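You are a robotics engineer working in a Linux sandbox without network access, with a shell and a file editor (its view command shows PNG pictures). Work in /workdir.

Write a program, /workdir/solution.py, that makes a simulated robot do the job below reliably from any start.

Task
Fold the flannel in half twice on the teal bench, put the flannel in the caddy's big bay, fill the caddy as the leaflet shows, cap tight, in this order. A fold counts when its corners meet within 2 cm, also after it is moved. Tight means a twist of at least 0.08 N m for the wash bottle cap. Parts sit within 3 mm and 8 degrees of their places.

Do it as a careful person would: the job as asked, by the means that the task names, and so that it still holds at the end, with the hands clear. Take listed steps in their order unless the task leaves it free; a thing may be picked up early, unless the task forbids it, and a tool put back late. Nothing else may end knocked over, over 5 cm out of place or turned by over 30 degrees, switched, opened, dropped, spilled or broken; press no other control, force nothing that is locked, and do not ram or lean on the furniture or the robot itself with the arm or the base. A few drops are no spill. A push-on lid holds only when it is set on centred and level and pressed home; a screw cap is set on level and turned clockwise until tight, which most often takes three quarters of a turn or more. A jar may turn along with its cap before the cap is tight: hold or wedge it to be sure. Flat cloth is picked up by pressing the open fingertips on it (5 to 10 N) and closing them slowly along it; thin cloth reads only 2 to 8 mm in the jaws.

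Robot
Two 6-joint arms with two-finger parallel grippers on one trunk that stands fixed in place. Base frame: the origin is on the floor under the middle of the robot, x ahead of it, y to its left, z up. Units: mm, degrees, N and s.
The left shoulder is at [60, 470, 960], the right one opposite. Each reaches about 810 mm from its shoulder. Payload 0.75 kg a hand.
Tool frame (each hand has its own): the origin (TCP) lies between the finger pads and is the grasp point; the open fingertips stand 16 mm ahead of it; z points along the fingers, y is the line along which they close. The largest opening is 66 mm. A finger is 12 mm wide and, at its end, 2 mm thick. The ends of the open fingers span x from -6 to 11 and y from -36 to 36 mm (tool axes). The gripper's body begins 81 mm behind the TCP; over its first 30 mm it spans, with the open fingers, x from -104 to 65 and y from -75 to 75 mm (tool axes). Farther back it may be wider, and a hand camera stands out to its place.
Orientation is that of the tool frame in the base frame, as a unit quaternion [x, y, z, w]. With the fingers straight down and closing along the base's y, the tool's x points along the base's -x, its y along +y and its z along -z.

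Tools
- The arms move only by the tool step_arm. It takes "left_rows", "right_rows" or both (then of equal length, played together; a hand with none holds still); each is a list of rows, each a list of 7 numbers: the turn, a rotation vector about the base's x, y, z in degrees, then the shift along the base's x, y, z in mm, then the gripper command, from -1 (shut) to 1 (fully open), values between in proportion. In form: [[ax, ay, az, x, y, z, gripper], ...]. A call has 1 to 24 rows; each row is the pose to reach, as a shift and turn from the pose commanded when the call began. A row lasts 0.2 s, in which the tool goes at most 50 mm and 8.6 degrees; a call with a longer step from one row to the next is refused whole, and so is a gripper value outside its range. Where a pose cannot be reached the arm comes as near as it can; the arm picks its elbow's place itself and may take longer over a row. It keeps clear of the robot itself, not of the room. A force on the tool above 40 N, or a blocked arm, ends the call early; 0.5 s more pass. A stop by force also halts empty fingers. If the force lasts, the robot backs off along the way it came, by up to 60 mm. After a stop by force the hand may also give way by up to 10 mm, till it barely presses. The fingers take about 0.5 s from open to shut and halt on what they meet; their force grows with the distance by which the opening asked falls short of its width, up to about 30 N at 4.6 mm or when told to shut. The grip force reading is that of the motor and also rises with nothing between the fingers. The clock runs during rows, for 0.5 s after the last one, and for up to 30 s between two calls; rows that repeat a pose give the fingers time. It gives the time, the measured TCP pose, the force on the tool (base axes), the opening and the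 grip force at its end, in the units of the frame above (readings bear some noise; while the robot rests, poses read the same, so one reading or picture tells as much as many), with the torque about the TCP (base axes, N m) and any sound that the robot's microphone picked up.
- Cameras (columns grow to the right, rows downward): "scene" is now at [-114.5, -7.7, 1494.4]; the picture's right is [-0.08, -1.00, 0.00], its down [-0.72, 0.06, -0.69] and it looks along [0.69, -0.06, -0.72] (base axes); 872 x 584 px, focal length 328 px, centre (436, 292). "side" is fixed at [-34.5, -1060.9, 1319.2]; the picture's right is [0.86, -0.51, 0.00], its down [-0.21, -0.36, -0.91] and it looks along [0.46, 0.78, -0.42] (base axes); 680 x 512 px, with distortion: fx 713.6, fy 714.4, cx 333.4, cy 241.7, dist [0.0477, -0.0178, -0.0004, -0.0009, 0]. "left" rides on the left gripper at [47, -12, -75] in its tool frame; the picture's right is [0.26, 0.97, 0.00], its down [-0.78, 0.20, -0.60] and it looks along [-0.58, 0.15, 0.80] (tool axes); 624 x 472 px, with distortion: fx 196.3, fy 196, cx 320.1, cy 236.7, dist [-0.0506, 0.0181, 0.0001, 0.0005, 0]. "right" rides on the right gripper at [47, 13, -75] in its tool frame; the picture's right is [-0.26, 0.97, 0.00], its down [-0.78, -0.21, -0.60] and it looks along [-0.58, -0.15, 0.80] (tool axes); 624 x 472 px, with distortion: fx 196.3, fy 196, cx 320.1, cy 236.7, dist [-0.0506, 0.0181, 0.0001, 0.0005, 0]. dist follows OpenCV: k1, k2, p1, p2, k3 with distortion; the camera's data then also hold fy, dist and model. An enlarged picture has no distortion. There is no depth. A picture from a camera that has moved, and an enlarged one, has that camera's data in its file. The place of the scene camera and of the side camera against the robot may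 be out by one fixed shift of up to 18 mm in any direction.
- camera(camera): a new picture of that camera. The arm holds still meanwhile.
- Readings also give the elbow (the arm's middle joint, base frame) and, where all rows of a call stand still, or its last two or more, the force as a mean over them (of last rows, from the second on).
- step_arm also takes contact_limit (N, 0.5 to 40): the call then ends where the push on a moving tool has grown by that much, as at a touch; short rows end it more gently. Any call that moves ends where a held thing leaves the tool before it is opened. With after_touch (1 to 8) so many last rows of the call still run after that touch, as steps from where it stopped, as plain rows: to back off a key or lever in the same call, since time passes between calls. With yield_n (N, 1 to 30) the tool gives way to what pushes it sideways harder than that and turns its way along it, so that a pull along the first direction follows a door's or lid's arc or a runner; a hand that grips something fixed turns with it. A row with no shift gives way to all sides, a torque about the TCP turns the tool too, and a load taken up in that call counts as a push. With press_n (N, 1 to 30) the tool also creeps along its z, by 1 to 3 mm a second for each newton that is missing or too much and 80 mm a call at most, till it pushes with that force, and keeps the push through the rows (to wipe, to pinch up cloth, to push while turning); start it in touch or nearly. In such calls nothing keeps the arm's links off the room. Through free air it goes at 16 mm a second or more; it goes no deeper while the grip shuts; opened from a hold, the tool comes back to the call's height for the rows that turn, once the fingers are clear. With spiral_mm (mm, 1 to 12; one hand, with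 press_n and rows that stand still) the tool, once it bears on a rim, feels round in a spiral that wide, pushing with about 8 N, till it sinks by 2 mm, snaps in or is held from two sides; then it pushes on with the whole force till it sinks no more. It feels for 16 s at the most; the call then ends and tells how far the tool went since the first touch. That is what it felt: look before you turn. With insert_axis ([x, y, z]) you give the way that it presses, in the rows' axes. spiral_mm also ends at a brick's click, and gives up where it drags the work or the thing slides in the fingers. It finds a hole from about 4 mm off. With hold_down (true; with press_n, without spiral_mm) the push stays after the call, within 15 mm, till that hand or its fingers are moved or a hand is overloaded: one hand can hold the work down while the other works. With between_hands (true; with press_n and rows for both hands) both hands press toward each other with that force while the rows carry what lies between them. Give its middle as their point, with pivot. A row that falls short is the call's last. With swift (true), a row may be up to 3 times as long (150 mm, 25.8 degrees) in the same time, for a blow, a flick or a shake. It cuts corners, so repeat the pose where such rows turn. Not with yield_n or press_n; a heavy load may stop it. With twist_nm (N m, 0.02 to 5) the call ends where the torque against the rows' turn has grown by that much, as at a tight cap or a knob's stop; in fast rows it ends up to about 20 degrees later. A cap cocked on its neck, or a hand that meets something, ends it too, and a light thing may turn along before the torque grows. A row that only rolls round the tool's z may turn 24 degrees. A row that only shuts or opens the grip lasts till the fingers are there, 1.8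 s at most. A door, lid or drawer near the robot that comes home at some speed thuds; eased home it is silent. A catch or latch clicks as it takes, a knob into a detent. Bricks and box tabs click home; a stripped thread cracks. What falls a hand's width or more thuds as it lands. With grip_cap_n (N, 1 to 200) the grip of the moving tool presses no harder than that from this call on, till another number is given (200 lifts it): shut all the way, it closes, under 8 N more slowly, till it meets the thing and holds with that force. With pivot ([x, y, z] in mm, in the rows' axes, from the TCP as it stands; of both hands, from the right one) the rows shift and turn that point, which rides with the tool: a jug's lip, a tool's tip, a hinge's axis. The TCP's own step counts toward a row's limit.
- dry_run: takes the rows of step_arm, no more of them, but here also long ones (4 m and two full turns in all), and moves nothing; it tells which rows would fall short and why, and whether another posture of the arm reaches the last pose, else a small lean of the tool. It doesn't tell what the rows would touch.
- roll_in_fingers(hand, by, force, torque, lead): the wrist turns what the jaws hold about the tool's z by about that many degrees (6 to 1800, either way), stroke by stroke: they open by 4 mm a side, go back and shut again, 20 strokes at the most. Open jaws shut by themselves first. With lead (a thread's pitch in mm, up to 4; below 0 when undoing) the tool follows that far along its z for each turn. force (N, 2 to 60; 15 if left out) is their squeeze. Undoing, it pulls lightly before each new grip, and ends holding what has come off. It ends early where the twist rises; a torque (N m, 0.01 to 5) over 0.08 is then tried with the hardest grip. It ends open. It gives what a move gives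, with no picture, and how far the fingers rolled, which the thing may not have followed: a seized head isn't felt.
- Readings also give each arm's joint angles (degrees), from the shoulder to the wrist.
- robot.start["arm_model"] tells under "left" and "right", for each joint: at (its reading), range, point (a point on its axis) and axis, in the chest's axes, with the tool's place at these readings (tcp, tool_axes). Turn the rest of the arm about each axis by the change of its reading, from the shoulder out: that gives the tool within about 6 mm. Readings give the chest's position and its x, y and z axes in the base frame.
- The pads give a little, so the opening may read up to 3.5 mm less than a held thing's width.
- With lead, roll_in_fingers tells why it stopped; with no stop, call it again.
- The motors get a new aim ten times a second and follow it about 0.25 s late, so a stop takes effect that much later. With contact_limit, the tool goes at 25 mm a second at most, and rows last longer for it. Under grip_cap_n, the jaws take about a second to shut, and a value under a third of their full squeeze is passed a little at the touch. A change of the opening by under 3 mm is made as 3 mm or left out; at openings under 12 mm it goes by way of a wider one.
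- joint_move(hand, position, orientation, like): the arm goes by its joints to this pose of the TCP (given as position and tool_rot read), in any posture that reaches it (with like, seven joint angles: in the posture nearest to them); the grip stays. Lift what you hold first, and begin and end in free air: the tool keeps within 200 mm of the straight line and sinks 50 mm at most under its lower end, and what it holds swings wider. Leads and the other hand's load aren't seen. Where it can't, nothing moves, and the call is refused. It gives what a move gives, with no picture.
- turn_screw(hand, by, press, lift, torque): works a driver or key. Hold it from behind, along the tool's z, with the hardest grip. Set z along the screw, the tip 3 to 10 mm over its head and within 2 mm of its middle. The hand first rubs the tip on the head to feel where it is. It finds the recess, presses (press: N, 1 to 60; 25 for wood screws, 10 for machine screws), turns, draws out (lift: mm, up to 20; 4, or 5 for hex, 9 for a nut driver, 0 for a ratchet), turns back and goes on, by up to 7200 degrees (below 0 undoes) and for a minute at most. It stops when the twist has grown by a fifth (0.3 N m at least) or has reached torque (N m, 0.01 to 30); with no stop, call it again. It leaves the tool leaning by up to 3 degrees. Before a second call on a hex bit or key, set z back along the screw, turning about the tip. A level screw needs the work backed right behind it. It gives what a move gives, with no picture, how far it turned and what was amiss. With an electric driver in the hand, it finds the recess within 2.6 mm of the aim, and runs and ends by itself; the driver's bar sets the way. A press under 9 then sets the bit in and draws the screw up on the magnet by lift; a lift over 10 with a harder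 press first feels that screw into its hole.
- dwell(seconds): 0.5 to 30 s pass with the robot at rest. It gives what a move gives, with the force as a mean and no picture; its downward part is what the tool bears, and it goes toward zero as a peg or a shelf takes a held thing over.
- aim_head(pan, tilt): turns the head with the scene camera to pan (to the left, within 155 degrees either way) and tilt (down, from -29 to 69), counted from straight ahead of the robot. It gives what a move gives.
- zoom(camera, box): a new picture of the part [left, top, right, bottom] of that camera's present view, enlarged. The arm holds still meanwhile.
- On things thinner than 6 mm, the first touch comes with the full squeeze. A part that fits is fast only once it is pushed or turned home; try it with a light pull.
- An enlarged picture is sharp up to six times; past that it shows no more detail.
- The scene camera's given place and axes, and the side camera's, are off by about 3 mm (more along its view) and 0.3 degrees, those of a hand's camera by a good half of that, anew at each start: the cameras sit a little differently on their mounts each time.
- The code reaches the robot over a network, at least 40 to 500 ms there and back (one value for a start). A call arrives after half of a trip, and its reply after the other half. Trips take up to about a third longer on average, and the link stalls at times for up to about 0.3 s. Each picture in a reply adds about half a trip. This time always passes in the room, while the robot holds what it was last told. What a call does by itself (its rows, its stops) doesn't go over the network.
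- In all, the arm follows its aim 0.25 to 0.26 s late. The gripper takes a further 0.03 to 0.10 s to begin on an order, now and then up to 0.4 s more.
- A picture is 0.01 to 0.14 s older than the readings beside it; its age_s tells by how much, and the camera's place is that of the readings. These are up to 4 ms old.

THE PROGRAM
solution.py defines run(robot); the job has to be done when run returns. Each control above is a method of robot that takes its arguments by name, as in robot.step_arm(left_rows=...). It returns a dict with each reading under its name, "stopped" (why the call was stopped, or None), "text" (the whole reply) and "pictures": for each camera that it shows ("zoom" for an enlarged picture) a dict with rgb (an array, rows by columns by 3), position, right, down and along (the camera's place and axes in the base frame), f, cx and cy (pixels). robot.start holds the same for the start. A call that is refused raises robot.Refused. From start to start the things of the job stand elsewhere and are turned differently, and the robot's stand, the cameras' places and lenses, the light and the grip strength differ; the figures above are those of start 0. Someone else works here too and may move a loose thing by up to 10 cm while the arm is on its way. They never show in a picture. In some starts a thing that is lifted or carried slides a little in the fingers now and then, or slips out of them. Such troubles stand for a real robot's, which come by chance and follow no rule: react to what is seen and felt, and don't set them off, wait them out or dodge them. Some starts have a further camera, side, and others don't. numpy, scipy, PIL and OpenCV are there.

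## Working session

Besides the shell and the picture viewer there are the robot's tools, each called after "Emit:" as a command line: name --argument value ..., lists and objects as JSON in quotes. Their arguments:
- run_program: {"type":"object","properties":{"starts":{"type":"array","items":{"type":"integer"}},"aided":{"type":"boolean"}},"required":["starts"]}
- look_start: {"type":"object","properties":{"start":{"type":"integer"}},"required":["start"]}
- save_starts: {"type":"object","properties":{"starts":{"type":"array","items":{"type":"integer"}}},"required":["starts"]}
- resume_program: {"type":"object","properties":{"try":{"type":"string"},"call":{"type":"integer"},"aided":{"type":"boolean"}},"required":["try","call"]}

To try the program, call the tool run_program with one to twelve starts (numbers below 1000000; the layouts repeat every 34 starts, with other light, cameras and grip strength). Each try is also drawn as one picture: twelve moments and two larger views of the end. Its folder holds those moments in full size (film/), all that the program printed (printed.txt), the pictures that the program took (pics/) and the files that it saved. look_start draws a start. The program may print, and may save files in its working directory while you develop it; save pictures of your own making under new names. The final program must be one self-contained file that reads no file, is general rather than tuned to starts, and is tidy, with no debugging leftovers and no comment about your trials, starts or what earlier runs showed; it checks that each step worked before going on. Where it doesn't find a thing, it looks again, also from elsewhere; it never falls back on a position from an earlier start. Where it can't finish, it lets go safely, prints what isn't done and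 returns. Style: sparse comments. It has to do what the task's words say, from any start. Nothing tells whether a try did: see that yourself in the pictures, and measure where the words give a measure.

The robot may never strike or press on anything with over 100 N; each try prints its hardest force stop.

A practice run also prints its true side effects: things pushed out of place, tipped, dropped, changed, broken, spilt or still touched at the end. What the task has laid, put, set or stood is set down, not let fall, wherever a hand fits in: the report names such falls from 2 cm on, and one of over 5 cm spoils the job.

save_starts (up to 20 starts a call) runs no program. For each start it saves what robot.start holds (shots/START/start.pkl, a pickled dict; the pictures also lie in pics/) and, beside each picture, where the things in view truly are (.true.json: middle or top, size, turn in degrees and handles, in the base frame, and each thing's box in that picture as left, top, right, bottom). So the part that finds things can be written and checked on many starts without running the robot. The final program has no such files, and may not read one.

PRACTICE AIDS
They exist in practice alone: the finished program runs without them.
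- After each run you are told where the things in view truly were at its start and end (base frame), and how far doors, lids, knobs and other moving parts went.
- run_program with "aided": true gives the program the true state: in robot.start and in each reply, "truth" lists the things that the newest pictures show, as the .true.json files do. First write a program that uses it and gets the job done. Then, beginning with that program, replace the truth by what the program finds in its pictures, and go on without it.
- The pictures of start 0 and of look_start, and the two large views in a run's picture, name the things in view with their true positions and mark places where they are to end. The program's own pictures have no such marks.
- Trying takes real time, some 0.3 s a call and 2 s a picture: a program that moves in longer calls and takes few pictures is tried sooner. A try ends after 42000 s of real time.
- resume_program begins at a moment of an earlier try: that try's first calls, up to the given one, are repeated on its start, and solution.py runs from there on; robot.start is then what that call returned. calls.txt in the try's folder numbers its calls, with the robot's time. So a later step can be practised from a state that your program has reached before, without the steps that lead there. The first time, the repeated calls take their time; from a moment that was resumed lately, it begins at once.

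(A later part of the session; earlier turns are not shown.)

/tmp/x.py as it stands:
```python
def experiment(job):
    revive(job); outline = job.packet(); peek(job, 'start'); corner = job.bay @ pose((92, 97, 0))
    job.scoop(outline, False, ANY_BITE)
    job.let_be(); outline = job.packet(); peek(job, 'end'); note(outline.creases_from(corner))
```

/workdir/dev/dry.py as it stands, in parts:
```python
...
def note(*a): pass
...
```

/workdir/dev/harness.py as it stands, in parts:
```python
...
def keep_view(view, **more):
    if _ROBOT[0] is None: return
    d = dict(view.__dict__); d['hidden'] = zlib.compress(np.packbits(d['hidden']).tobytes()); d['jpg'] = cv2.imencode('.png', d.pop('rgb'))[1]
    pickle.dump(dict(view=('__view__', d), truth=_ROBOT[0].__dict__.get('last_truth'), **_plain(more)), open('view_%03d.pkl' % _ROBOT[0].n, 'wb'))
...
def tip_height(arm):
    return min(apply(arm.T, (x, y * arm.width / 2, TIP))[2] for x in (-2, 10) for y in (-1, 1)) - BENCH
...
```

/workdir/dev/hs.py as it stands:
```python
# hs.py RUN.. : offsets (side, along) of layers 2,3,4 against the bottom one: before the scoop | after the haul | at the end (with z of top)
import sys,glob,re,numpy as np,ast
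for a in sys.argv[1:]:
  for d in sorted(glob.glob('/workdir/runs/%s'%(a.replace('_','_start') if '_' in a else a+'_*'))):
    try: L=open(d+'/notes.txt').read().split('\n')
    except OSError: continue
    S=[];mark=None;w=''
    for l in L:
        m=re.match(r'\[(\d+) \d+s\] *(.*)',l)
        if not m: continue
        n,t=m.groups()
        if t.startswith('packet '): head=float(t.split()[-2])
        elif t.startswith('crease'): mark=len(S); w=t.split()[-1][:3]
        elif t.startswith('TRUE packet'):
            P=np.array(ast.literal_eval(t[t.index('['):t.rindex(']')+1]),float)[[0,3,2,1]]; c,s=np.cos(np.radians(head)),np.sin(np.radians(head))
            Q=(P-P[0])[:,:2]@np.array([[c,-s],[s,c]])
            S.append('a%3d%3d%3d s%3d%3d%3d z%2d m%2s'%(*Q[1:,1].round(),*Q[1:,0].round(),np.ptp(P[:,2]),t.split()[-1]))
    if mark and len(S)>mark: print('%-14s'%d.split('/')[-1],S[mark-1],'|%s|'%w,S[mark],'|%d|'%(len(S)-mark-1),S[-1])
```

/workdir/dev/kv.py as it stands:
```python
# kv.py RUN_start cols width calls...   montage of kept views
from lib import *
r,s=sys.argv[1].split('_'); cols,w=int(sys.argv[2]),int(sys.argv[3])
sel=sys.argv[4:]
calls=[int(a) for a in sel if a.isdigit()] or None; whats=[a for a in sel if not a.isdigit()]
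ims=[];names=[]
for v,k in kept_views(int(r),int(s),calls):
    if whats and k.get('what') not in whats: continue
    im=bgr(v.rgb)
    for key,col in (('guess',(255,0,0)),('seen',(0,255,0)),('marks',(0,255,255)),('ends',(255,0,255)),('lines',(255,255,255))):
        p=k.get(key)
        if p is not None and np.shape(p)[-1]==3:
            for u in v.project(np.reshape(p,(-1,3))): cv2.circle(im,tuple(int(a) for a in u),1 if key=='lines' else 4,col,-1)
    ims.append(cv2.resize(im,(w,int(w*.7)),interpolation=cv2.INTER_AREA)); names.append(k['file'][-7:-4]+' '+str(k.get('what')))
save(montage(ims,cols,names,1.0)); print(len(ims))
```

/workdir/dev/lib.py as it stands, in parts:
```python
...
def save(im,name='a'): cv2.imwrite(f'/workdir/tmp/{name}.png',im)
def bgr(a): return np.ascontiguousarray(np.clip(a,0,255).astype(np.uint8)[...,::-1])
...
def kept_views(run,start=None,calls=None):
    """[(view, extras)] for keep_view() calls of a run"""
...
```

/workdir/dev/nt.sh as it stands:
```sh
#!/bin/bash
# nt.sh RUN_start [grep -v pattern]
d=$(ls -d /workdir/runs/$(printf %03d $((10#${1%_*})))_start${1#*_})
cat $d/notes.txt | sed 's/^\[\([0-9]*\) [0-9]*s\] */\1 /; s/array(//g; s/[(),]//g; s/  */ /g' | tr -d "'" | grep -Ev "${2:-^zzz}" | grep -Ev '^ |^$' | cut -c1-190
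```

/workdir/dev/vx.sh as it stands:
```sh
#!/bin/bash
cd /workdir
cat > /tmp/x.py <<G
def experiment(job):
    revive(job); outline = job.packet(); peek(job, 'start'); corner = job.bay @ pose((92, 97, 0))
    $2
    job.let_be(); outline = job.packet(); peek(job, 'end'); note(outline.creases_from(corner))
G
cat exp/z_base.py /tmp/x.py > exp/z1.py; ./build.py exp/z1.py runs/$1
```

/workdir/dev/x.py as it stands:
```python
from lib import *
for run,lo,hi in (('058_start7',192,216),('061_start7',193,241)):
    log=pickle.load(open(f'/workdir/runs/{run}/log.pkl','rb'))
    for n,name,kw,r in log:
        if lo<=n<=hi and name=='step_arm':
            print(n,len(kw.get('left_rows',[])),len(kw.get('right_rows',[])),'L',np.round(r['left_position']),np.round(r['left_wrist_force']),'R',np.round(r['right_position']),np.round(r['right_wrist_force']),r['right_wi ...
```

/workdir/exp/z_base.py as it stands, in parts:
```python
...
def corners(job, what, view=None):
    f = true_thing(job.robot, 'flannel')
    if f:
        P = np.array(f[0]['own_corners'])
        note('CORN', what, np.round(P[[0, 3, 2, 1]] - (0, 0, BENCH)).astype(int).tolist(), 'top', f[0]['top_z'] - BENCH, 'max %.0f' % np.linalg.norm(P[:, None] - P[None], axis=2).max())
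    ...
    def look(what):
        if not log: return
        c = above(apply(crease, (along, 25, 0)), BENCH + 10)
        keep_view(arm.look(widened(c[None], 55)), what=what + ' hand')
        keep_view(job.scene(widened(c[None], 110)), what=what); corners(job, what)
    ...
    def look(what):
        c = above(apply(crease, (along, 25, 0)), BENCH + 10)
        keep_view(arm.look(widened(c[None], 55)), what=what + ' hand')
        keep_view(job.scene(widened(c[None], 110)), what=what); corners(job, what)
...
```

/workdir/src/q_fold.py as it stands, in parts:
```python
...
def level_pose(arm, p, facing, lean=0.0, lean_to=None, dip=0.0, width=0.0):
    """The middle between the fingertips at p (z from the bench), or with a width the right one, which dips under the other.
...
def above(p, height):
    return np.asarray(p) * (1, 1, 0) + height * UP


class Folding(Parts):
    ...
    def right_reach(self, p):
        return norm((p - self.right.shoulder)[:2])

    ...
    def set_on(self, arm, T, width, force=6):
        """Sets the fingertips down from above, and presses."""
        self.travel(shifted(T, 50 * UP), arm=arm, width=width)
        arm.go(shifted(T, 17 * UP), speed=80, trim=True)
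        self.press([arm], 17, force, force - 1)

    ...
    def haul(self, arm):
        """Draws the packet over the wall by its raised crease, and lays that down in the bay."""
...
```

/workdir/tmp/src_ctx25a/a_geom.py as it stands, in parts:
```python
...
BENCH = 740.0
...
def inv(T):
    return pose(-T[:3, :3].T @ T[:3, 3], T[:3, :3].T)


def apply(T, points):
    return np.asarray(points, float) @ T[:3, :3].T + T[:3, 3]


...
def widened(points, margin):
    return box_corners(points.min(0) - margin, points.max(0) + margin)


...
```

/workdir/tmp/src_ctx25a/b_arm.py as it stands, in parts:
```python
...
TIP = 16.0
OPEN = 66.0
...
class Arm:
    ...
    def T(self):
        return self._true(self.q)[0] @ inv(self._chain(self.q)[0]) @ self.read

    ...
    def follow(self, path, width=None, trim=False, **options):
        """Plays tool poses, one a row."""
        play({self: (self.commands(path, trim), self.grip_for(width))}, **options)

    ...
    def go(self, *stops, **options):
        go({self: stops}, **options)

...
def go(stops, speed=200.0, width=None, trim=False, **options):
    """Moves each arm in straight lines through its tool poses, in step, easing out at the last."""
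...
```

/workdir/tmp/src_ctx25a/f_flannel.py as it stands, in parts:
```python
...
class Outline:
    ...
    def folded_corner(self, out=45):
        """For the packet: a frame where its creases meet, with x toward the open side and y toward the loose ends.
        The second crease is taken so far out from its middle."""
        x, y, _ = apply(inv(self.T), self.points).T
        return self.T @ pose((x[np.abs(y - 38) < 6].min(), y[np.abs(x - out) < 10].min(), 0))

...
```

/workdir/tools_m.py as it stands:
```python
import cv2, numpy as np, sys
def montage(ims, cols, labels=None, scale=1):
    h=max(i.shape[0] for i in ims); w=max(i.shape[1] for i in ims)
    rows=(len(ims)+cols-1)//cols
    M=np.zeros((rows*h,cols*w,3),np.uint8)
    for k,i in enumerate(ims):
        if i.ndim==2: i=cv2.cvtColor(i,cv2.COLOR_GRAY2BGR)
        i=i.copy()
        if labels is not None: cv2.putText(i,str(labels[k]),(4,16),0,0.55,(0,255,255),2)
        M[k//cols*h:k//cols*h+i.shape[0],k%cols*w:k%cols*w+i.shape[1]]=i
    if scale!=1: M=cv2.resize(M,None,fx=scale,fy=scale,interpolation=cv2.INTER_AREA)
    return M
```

View /workdir/tmp/a.png

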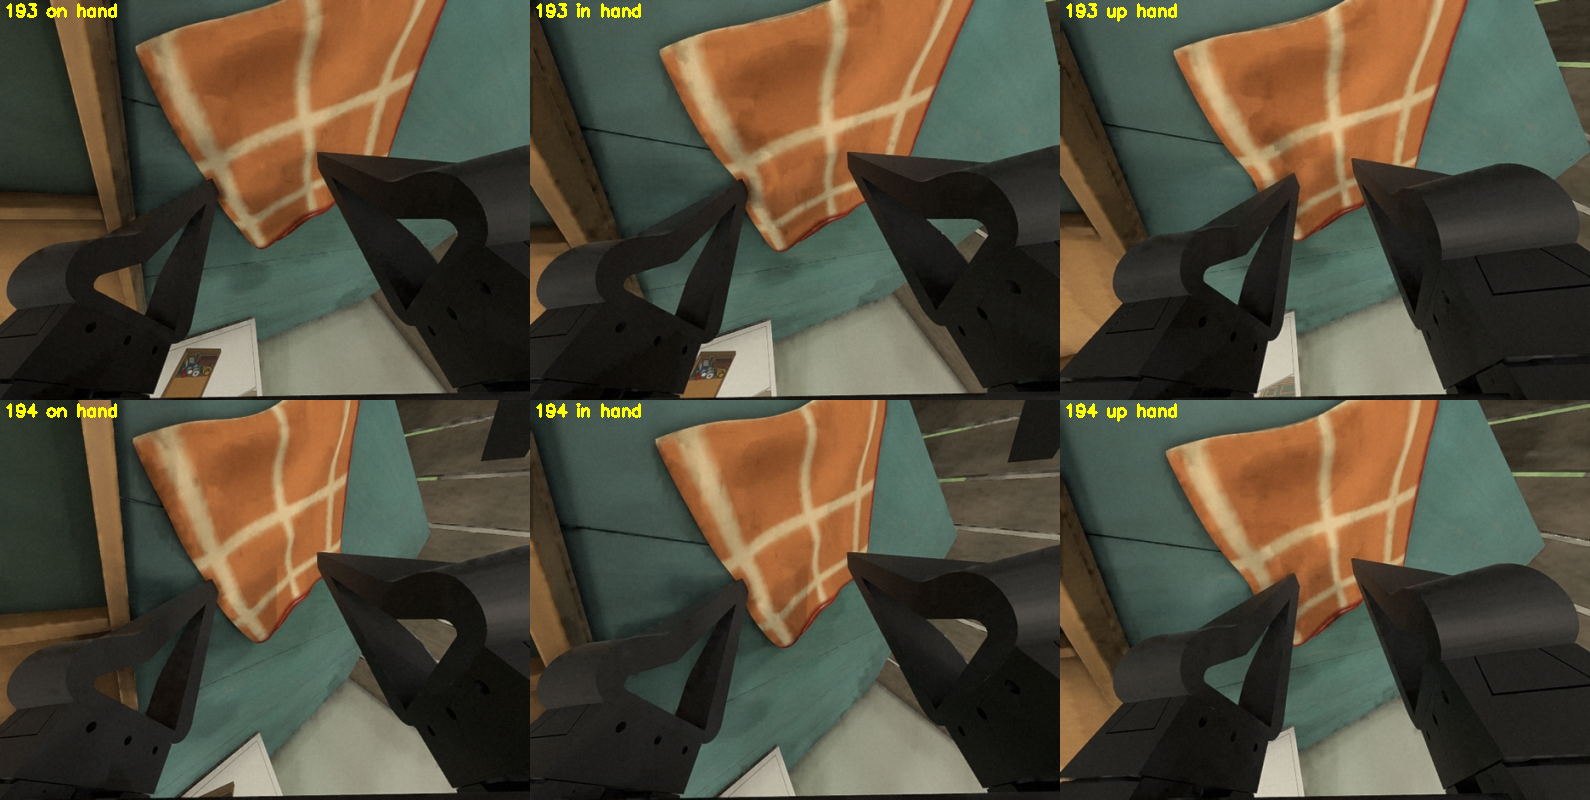

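```bash
cd /workdir; cat >> exp/z_base.py <<'EOF'
def scoop3(job, outline, along=68, dip=8, dip2=20, force=10, lean=2, deep=19):
    arm = job.left if job.right_reach(outline.T[:3, 3]) > 718 else job.right
    crease = outline.folded_corner(0)
    def at(inward, height, width, dip=dip):
        p = above(apply(crease, (along, inward, 0)), height)
        return level_pose(arm, p, outline.yaw, lean, outline.yaw + 5, dip, width)
    job.set_on(arm, at(-14, 0, OPEN), OPEN, force)
    arm.go(at(deep, 0, OPEN), speed=30)
    note('  tips', apply(inv(crease) @ arm.T, (4, -33, TIP)), tip_height(arm), (inv(crease) @ arm.T)[:3, 2])
    way = np.r_[np.linspace((deep + 3, 2, 61, dip), (42, 20, 36, dip2), 6), np.linspace((42, 20, 36, dip2), (46, 22, 0, dip2), 6)]
    arm.follow([at(*stop) for stop in way], width=way[:, 2])
    arm.go(at(55, 50, 0, dip2), speed=50)
    c = above(apply(crease, (along, 45, 0)), BENCH + 30)
    keep_view(arm.look(widened(c[None], 55)), what='held hand'); corners(job, 'held')
    note('  crease', arm.width)
    if arm.width > 1.2: job.haul(arm)
EOF
dev/vx.sh '212_start2054/ck_beside++.pkl' 'scoop3(job, outline)'
```

```text
resume at call 222
2553 lines
```

Emit:
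resume_program --try "212_start2054" --call 335 --aided true

```text
start 2054: the program ran to its end; ended at 747 s after 22 calls; force stops 0; side effects: none; picture: runs/223_start2054/film.png
truly, at the start (base frame, mm): flannel middle [460.0, 183.0, 741.0], its own corners [[254.0, 264.0, 741.0], [375.0, -12.0, 741.0], [655.0, 105.0, 744.0], [534.0, 381.0, 743.0]], 100% lying open; teal bench top [570.0, -20.0, 740.0], turned -90.0 degrees; caddy's big bay top [501.0, -170.0, 748.0], turned -90.0 degrees; velvet record brush middle [311.0, -475.0, 758.0], turned -177.0 degrees; record wash bottle middle [419.0, -541.0, 780.0], turned 42.0 degrees; record weight middle [484.0, -365.0, 758.0], turned -95.0 degrees; spindle adapter middle [546.0, -468.0, 749.0], turned 155.0 degrees; spindle adapter middle [284.0, -338.0, 749.0], turned -162.0 degrees; stylus brush middle [744.0, -344.0, 760.0], turned -31.0 degrees; wash bottle cap middle [660.0, -367.0, 749.0], turned 115.0 degrees; brush stand middle [545.0, -335.0, 749.0], turned 180.0 degrees; record care caddy middle [435.0, -170.0, 761.0], turned -90.0 degrees
truly, at the end (base frame, mm): flannel middle [508.0, -161.0, 752.0], its own corners [[580.0, -103.0, 749.0], [587.0, -99.0, 752.0], [581.0, -79.0, 750.0], [576.0, -95.0, 749.0]], 28% lying open; teal bench top [570.0, -20.0, 740.0], turned -90.0 degrees; caddy's big bay top [501.0, -170.0, 748.0], turned -90.0 degrees; velvet record brush middle [311.0, -475.0, 758.0], turned -177.0 degrees; record wash bottle middle [419.0, -541.0, 780.0], turned 42.0 degrees; record weight middle [484.0, -365.0, 758.0], turned -95.0 degrees; spindle adapter middle [546.0, -468.0, 749.0], turned 155.0 degrees; spindle adapter middle [284.0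, -338.0, 749.0], turned -162.0 degrees; stylus brush middle [744.0, -344.0, 760.0], turned -31.0 degrees; wash bottle cap middle [660.0, -367.0, 749.0], turned 115.0 degrees; brush stand middle [545.0, -335.0, 749.0], turned 180.0 degrees; record care caddy middle [435.0, -170.0, 761.0], turned -90.0 degrees
```

```bash
cd /workdir; dev/vx.sh '185_start1025/ck_cal.pkl' 'scoop3(job, outline)'
```

```text
resume at call 32
2553 lines
```

Emit:
resume_program --try "184_start1025" --call 191 --aided true

```text
start 1025: the program ran to its end; ended at 491 s after 18 calls; force stops 0; side effects: none; picture: runs/224_start1025/film.png
truly, at the start (base frame, mm): flannel middle [511.0, 173.0, 741.0], its own corners [[325.0, 294.0, 741.0], [388.0, -1.0, 741.0], [686.0, 56.0, 741.0], [624.0, 351.0, 743.0]], 100% lying open; teal bench top [670.0, -20.0, 740.0], turned -90.0 degrees; caddy's big bay top [601.0, -170.0, 748.0], turned -90.0 degrees; velvet record brush middle [376.0, -417.0, 758.0], turned 109.0 degrees; record wash bottle middle [774.0, -379.0, 780.0], turned -127.0 degrees; record weight middle [617.0, -405.0, 758.0], turned -59.0 degrees; spindle adapter middle [705.0, -391.0, 749.0], turned -115.0 degrees; spindle adapter middle [483.0, -492.0, 749.0], turned -58.0 degrees; stylus brush middle [503.0, -429.0, 760.0], turned -48.0 degrees; wash bottle cap middle [541.0, -360.0, 749.0], turned -131.0 degrees; record care caddy middle [535.0, -170.0, 761.0], turned -90.0 degrees; brush stand middle [645.0, -335.0, 749.0], turned 180.0 degrees
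truly, at the end (base frame, mm): flannel middle [442.0, 68.0, 744.0], its own corners [[471.0, 153.0, 741.0], [460.0, 172.0, 745.0], [461.0, 173.0, 744.0], [466.0, 157.0, 742.0]], 28% lying open; teal bench top [670.0, -20.0, 740.0], turned -90.0 degrees; caddy's big bay top [601.0, -170.0, 748.0], turned -90.0 degrees; velvet record brush middle [376.0, -417.0, 758.0], turned 109.0 degrees; record wash bottle middle [774.0, -379.0, 780.0], turned -127.0 degrees; record weight middle [617.0, -405.0, 758.0], turned -59.0 degrees; spindle adapter middle [705.0, -391.0, 749.0], turned -115.0 degrees; spindle adapter middle [483.0, -492.0, 749.0], turned -58.0 degrees; stylus brush middle [503.0, -429.0, 760.0], turned -48.0 degrees; wash bottle cap middle [541.0, -360.0, 749.0], turned -131.0 degrees; record care caddy middle [535.0, -170.0, 761.0], turned -90.0 degrees; brush stand middle [645.0, -335.0, 749.0], turned 180.0 degrees
```

```bash
cd /workdir/dev && for r in 223_2054 224_1025; do ./nt.sh ${r} 'settle|follow|^[0-9]* packet|PEEK'; done
```

```text
225 TRUE packet [[392 131 1] [379 151 4] [379 151 3] [384 137 1]] top 21.00 AB 10 DC 1 max 24
229 press [right -1.2 push 10.0 f 10.4 [0.9 0.8]]
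230 tips [72.64 -4.54 -1. ] -1.11 [ 0.02 0.12 -0.99]
233 CORN held [[377 162 1] [370 168 1] [366 183 3] [364 183 4]] top 58.00 max 25
233 crease 1.80
236 TRUE hauled [[576 -16 1] [583 -9 5] [574 9 4] [571 -7 1]] top 90.00 AB 10 DC 20 max 25
238 TRUE hauled [[578 -103 9] [584 -101 12] [579 -79 10] [574 -95 9]] top 40.00 AB 9 DC 23 max 24
243 TRUE packet [[578 -103 9] [585 -99 12] [579 -79 10] [574 -95 9]] top 40.00 AB 9 DC 21 max 24
244 [160.16 164.87]
244 END wall 72.01 cpu 1.97
35 TRUE packet [[478 119 1] [468 138 5] [469 138 4] [476 123 2]] top 23.00 AB 5 DC 1 max 22
39 press [right -0.9 push 10.0 f 8.6 [-8.2 -8.3]]
40 tips [67.26 13.71 0.57] -0.65 [ 0.21 0.15 -0.97]
43 CORN held [[471 153 1] [466 157 2] [461 173 4] [460 172 5]] top 23.00 max 23
43 crease 0.00
49 TRUE packet [[471 147 1] [460 166 5] [461 167 4] [466 151 2]] top 23.00 AB 6 DC 2 max 23
50 [318.93 -98.26]
50 END wall 32.75 cpu 1.82
```

```bash
cd /workdir; cat >> exp/z_base.py <<'EOF'
def scoop4(job, outline, along=68, dip=30, force=6, lean=6, stops=((4, 0, 66), (20, 8, 36), (24, 10, 0))):
    arm = job.left if job.right_reach(outline.T[:3, 3]) > 718 else job.right
    crease = outline.folded_corner(0)
    def at(inward, height, width):
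        p = above(apply(crease, (along, inward, 0)), height)
        return level_pose(arm, p, outline.yaw, lean, outline.yaw + 5, dip, width)
    def look(what):
        c = above(apply(crease, (along, 25, 0)), BENCH + 15)
        keep_view(arm.look(widened(c[None], 50)), what=what + ' hand'); corners(job, what)
        note('   tips', [apply(inv(crease) @ arm.T, (4, s * arm.width / 2, TIP)) for s in (-1, 1)])
    job.set_on(arm, at(-14, 0, OPEN), OPEN, force)
    arm.go(at(*stops[0]), speed=30); arm.push = 0.0
    for a, b in zip(stops, stops[1:]):
        way = np.linspace(a, b, 7)[1:]
        arm.follow([at(*stop) for stop in way], width=way[:, 2]); look('s')
    arm.go(at(50, 50, 0), speed=50); look('held')
    note('  crease', arm.width)
    if arm.width > 1.2: job.haul(arm)
EOF
dev/vx.sh '185_start1025/ck_cal.pkl' 'scoop4(job, outline)'
```

```text
resume at call 32
2571 lines
```

Emit:
resume_program --try "184_start1025" --call 191 --aided true

```text
start 1025: the program ran to its end; ended at 505 s after 27 calls; force stops 0; side effects: none; picture: runs/225_start1025/film.png
truly, at the start (base frame, mm): flannel middle [511.0, 173.0, 741.0], its own corners [[325.0, 294.0, 741.0], [388.0, -1.0, 741.0], [686.0, 56.0, 741.0], [624.0, 351.0, 743.0]], 100% lying open; teal bench top [670.0, -20.0, 740.0], turned -90.0 degrees; caddy's big bay top [601.0, -170.0, 748.0], turned -90.0 degrees; velvet record brush middle [376.0, -417.0, 758.0], turned 109.0 degrees; record wash bottle middle [774.0, -379.0, 780.0], turned -127.0 degrees; record weight middle [617.0, -405.0, 758.0], turned -59.0 degrees; spindle adapter middle [705.0, -391.0, 749.0], turned -115.0 degrees; spindle adapter middle [483.0, -492.0, 749.0], turned -58.0 degrees;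 stylus brush middle [503.0, -429.0, 760.0], turned -48.0 degrees; wash bottle cap middle [541.0, -360.0, 749.0], turned -131.0 degrees; record care caddy middle [535.0, -170.0, 761.0], turned -90.0 degrees; brush stand middle [645.0, -335.0, 749.0], turned 180.0 degrees
truly, at the end (base frame, mm): flannel middle [606.0, -177.0, 753.0], its own corners [[680.0, -118.0, 749.0], [680.0, -107.0, 753.0], [680.0, -101.0, 752.0], [677.0, -116.0, 750.0]], 27% lying open; teal bench top [670.0, -20.0, 740.0], turned -90.0 degrees; caddy's big bay top [601.0, -170.0, 748.0], turned -90.0 degrees; velvet record brush middle [376.0, -417.0, 758.0], turned 109.0 degrees; record wash bottle middle [774.0, -379.0, 780.0], turned -127.0 degrees; record weight middle [617.0, -405.0, 758.0], turned -59.0 degrees; spindle adapter middle [705.0, -391.0, 749.0], turned -115.0 degrees; spindle adapter middle [483.0, -492.0, 749.0], turned -58.0 degrees; stylus brush middle [503.0, -429.0, 760.0], turned -48.0 degrees; wash bottle cap middle [541.0, -360.0, 749.0], turned -131.0 degrees; record care caddy middle [535.0, -170.0, 761.0], turned -90.0 degrees; brush stand middle [645.0, -335.0, 749.0], turned 180.0 degrees
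```

```bash
cd /workdir/dev && for r in 225_1025; do ./nt.sh ${r} 'settle|follow|^[0-9]* packet|PEEK'; done; python3 kv.py 225_1025 3 520 's hand' 'held hand'
```

```text
35 TRUE packet [[478 119 1] [468 138 5] [469 138 4] [476 123 2]] top 23.00 AB 5 DC 1 max 22
39 press [right -0.7 push 6.0 f 4.7 [-9.8 -7.7]]
40 press [right -0.6 push 7.3 f 4.5 [-1.5 -1. ]]
41 press [right -0.7 push 8.8 f 7.3 [-3.3 -3.2]]
44 CORN s [[475 139 1] [470 143 2] [464 158 3] [463 158 5]] top 28.00 max 23
44 tips [[67.1 18.98 7.71] [67.14 49.72 26.05]]
46 CORN s [[476 138 1] [472 141 1] [465 154 4] [466 149 5]] top 25.00 max 20
46 tips [[65.42 18.5 3.95] [65.46 25.81 8.29]]
48 CORN held [[477 139 1] [472 141 1] [465 154 4] [466 151 5]] top 69.00 max 19
48 tips [[67.67 47.07 46.83] [67.67 54.05 50.94]]
48 crease 8.10
51 TRUE hauled [[692 -50 1] [691 -34 3] [693 -28 1] [689 -44 1]] top 96.00 AB 7 DC 7 max 22
53 TRUE hauled [[680 -124 9] [679 -114 13] [680 -107 12] [677 -122 10]] top 35.00 AB 4 DC 7 max 17
58 TRUE packet [[680 -124 9] [680 -113 13] [680 -107 12] [677 -122 10]] top 33.00 AB 4 DC 6 max 17
59 [163.33 174.63]
59 END wall 92.07 cpu 1.89
3
```

View /workdir/tmp/a.png

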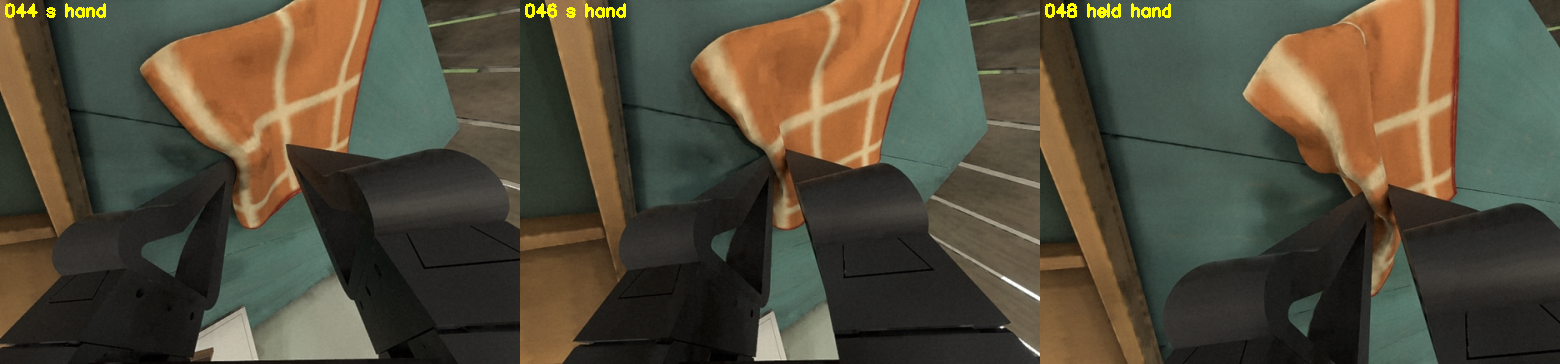

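```bash
cd /workdir; dev/vx.sh '212_start2054/ck_beside++.pkl' 'scoop4(job, outline)'
```

```text
resume at call 222
2571 lines
```

Emit:
resume_program --try "212_start2054" --call 335 --aided true

```text
start 2054: the program ran to its end; ended at 748 s after 25 calls; force stops 0; side effects: none; picture: runs/226_start2054/film.png
truly, at the start (base frame, mm): flannel middle [460.0, 183.0, 741.0], its own corners [[254.0, 264.0, 741.0], [375.0, -12.0, 741.0], [655.0, 105.0, 744.0], [534.0, 381.0, 743.0]], 100% lying open; teal bench top [570.0, -20.0, 740.0], turned -90.0 degrees; caddy's big bay top [501.0, -170.0, 748.0], turned -90.0 degrees; velvet record brush middle [311.0, -475.0, 758.0], turned -177.0 degrees; record wash bottle middle [419.0, -541.0, 780.0], turned 42.0 degrees; record weight middle [484.0, -365.0, 758.0], turned -95.0 degrees; spindle adapter middle [546.0, -468.0, 749.0], turned 155.0 degrees; spindle adapter middle [284.0, -338.0, 749.0], turned -162.0 degrees; stylus brush middle [744.0, -344.0, 760.0], turned -31.0 degrees; wash bottle cap middle [660.0, -367.0, 749.0], turned 115.0 degrees; brush stand middle [545.0, -335.0, 749.0], turned 180.0 degrees; record care caddy middle [435.0, -170.0, 761.0], turned -90.0 degrees
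truly, at the end (base frame, mm): flannel middle [503.0, -160.0, 752.0], its own corners [[576.0, -102.0, 749.0], [579.0, -93.0, 753.0], [577.0, -82.0, 750.0], [571.0, -94.0, 750.0]], 28% lying open; teal bench top [570.0, -20.0, 740.0], turned -90.0 degrees; caddy's big bay top [501.0, -170.0, 748.0], turned -90.0 degrees; velvet record brush middle [311.0, -475.0, 758.0], turned -177.0 degrees; record wash bottle middle [419.0, -541.0, 780.0], turned 42.0 degrees; record weight middle [484.0, -365.0, 758.0], turned -95.0 degrees; spindle adapter middle [546.0, -468.0, 749.0], turned 155.0 degrees; spindle adapter middle [284.0, -338.0, 749.0], turned -162.0 degrees; stylus brush middle [744.0, -344.0, 760.0], turned -31.0 degrees; wash bottle cap middle [660.0, -367.0, 749.0], turned 115.0 degrees; brush stand middle [545.0, -335.0, 749.0], turned 180.0 degrees; record care caddy middle [435.0, -170.0, 761.0], turned -90.0 degrees
```

Emit:
resume_program --try "212_start2054" --call 222 --aided true

```text
start 2054: the program ran to its end; ended at 515 s after 25 calls; force stops 0; side effects: none; picture: runs/227_start2054/film.png
truly, at the start (base frame, mm): flannel middle [460.0, 183.0, 741.0], its own corners [[254.0, 264.0, 741.0], [375.0, -12.0, 741.0], [655.0, 105.0, 744.0], [534.0, 381.0, 743.0]], 100% lying open; teal bench top [570.0, -20.0, 740.0], turned -90.0 degrees; caddy's big bay top [501.0, -170.0, 748.0], turned -90.0 degrees; velvet record brush middle [311.0, -475.0, 758.0], turned -177.0 degrees; record wash bottle middle [419.0, -541.0, 780.0], turned 42.0 degrees; record weight middle [484.0, -365.0, 758.0], turned -95.0 degrees; spindle adapter middle [546.0, -468.0, 749.0], turned 155.0 degrees; spindle adapter middle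 [284.0, -338.0, 749.0], turned -162.0 degrees; stylus brush middle [744.0, -344.0, 760.0], turned -31.0 degrees; wash bottle cap middle [660.0, -367.0, 749.0], turned 115.0 degrees; brush stand middle [545.0, -335.0, 749.0], turned 180.0 degrees; record care caddy middle [435.0, -170.0, 761.0], turned -90.0 degrees
truly, at the end (base frame, mm): flannel middle [504.0, -174.0, 752.0], its own corners [[580.0, -127.0, 749.0], [583.0, -105.0, 752.0], [584.0, -104.0, 750.0], [577.0, -114.0, 749.0]], 28% lying open; teal bench top [570.0, -20.0, 740.0], turned -90.0 degrees; caddy's big bay top [501.0, -170.0, 748.0], turned -90.0 degrees; velvet record brush middle [311.0, -475.0, 758.0], turned -177.0 degrees; record wash bottle middle [419.0, -541.0, 780.0], turned 42.0 degrees; record weight middle [484.0, -365.0, 758.0], turned -95.0 degrees; spindle adapter middle [546.0, -468.0, 749.0], turned 155.0 degrees; spindle adapter middle [284.0, -338.0, 749.0], turned -162.0 degrees; stylus brush middle [744.0, -344.0, 760.0], turned -31.0 degrees; wash bottle cap middle [660.0, -367.0, 749.0], turned 115.0 degrees; brush stand middle [545.0, -335.0, 749.0], turned 180.0 degrees; record care caddy middle [435.0, -170.0, 761.0], turned -90.0 degrees
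```

```bash
cd /workdir; dev/vx.sh '212_start2045/ck_beside.pkl' 'scoop4(job, outline)'
```

```text
resume at call 199
2571 lines
```

Emit:
resume_program --try "212_start2045" --call 199 --aided true

```text
start 2045: the program ran to its end; ended at 457 s after 26 calls; force stops 0; side effects: none; picture: runs/228_start2045/film.png
truly, at the start (base frame, mm): flannel middle [511.0, 173.0, 741.0], its own corners [[325.0, 294.0, 741.0], [388.0, -1.0, 741.0], [686.0, 56.0, 741.0], [624.0, 352.0, 743.0]], 100% lying open; teal bench top [670.0, -20.0, 740.0], turned -90.0 degrees; caddy's big bay top [601.0, -170.0, 748.0], turned -90.0 degrees; velvet record brush middle [376.0, -417.0, 758.0], turned 109.0 degrees; record wash bottle middle [774.0, -379.0, 780.0], turned -127.0 degrees; record weight middle [617.0, -405.0, 758.0], turned -59.0 degrees; spindle adapter middle [705.0, -390.0, 749.0], turned -115.0 degrees; spindle adapter middle [484.0, -492.0, 749.0], turned -58.0 degrees; stylus brush middle [503.0, -429.0, 760.0], turned -48.0 degrees; wash bottle cap middle [541.0, -359.0, 749.0], turned -131.0 degrees; record care caddy middle [535.0, -170.0, 761.0], turned -90.0 degrees; brush stand middle [645.0, -335.0, 749.0], turned -180.0 degrees
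truly, at the end (base frame, mm): flannel middle [613.0, -176.0, 754.0], its own corners [[674.0, -99.0, 749.0], [678.0, -98.0, 753.0], [678.0, -100.0, 751.0], [666.0, -96.0, 751.0]], 25% lying open; teal bench top [670.0, -20.0, 740.0], turned -90.0 degrees; caddy's big bay top [601.0, -170.0, 748.0], turned -90.0 degrees; velvet record brush middle [376.0, -417.0, 758.0], turned 109.0 degrees; record wash bottle middle [774.0, -379.0, 780.0], turned -127.0 degrees; record weight middle [617.0, -405.0, 758.0], turned -59.0 degrees; spindle adapter middle [705.0, -390.0, 749.0], turned -115.0 degrees; spindle adapter middle [484.0, -492.0, 749.0], turned -58.0 degrees; stylus brush middle [503.0, -429.0, 760.0], turned -48.0 degrees; wash bottle cap middle [541.0, -359.0, 749.0], turned -131.0 degrees; brush stand middle [645.0, -335.0, 749.0], turned -180.0 degrees; record care caddy middle [535.0, -170.0, 761.0], turned -90.0 degrees
```

```bash
cd /workdir; dev/vx.sh '185_start1042/ck_cal.pkl' 'scoop4(job, outline)'
```

```text
resume at call 31
2571 lines
```

Emit:
resume_program --try "184_start1042" --call 221 --aided true

```text
start 1042: the program ran to its end; ended at 526 s after 26 calls; force stops 0; side effects: none; picture: runs/229_start1042/film.png
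truly, at the start (base frame, mm): flannel middle [457.0, 353.0, 741.0], its own corners [[275.0, 479.0, 741.0], [329.0, 183.0, 741.0], [629.0, 231.0, 741.0], [575.0, 528.0, 743.0]], 100% lying open; teal bench top [570.0, 130.0, 740.0], turned -90.0 degrees; caddy's big bay top [501.0, -20.0, 748.0], turned -90.0 degrees; velvet record brush middle [435.0, -164.0, 758.0], turned -8.0 degrees; record wash bottle middle [445.0, -243.0, 780.0], turned -81.0 degrees; record weight middle [620.0, -204.0, 758.0], turned 111.0 degrees; spindle adapter middle [417.0, -315.0, 749.0], turned 29.0 degrees; spindle adapter middle [609.0, -391.0, 749.0], turned 157.0 degrees; stylus brush middle [498.0, -343.0, 760.0], turned 39.0 degrees; wash bottle cap middle [339.0, -261.0, 749.0], turned 100.0 degrees; brush stand middle [545.0, -185.0, 749.0], turned 180.0 degrees; record care caddy middle [435.0, -20.0, 761.0], turned -90.0 degrees
truly, at the end (base frame, mm): flannel middle [512.0, -32.0, 753.0], its own corners [[593.0, 24.0, 749.0], [588.0, 38.0, 751.0], [587.0, 41.0, 749.0], [583.0, 20.0, 751.0]], 26% lying open; teal bench top [570.0, 130.0, 740.0], turned -90.0 degrees; caddy's big bay top [501.0, -20.0, 748.0], turned -90.0 degrees; velvet record brush middle [435.0, -164.0, 758.0], turned -8.0 degrees; record wash bottle middle [445.0, -243.0, 780.0], turned -81.0 degrees; record weight middle [620.0, -204.0, 758.0], turned 111.0 degrees; spindle adapter middle [417.0, -315.0, 749.0], turned 29.0 degrees; spindle adapter middle [609.0, -391.0, 749.0], turned 157.0 degrees; stylus brush middle [498.0, -343.0, 760.0], turned 39.0 degrees; wash bottle cap middle [339.0, -261.0, 749.0], turned 100.0 degrees
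```

```bash
cd /workdir/dev && python3 hs.py 225 226 227 228 229; for r in 226_2054 227_2054 228_2045 229_1042; do ./nt.sh ${r} 'settle|follow|packet|PEEK' | grep -E 'tips|crease'; done; cat > /tmp/a.py <<'EOF'
from lib import *
ims=[];names=[]
for r in (226,227,228,229):
  for v,k in kept_views(r):
    if 'hand' in k['what']: ims.append(cv2.resize(bgr(v.rgb),(265,200),interpolation=cv2.INTER_AREA)); names.append('%d %s'%(r,k['what']))
save(montage(ims,6,names,1.0))
EOF
python3 - < /tmp/a.py
```

```text
225_start1025  a  4 21 21 s  1  4  3 z 4 m22 |8.1| a  2 17 11 s -3  0  0 z 4 m17 |0| a  2 17 11 s -3  0  0 z 4 m17
226_start2054  a  9 24 24 s -4 -1 -1 z 3 m24 |2.7| a  8 20  9 s -5  1  3 z 4 m20 |0| a  8 20  9 s -5  1  3 z 4 m20
227_start2054  a 10 26 26 s -1  2  0 z 2 m26 |7.8| a 13 23 22 s -4  2  1 z 3 m23 |0| a 13 23 22 s -4  2  1 z 3 m23
228_start2045  a  4  8 10 s -7  9 10 z 2 m18 |3.2| a  4 -1  1 s -8  4  4 z 4 m13 |0| a  4 -1  1 s -8  4  4 z 4 m13
229_start1042  a  1 22 23 s -9 -9 -5 z 2 m24 |3.6| a -5 17 14 s-10 -7 -6 z 2 m21 |0| a -5 17 14 s-10 -7 -6 z 2 m21
232 tips [[68.34 18. 7.71] [68.3 48.9 25.79]]
234 tips [[70.18 21.15 11.53] [70.17 23.48 12.9 ]]
236 tips [[66.67 48.56 49.03] [66.67 50.88 50.41]]
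236 crease 2.70
232 tips [[69.4 19.11 8.52] [69.33 49.76 26.62]]
234 tips [[68.84 19. 7.15] [68.85 25.74 11.08]]
236 tips [[67.68 47.61 48.52] [67.67 54.33 52.48]]
236 crease 7.80
211 tips [[70.93 20.98 16.59] [70.43 51.96 35.12]]
213 tips [[69.05 19.69 10.87] [69.04 23.99 13.42]]
215 tips [[68.63 47.84 50.55] [68.63 50.59 52.18]]
215 crease 3.20
42 tips [[68.99 19.09 8.21] [68.92 50.38 26.41]]
44 tips [[67.73 22.56 9.36] [67.73 26.62 11.73]]
46 tips [[68.51 48.27 48.21] [68.5 51.38 50.03]]
46 crease 3.60
```

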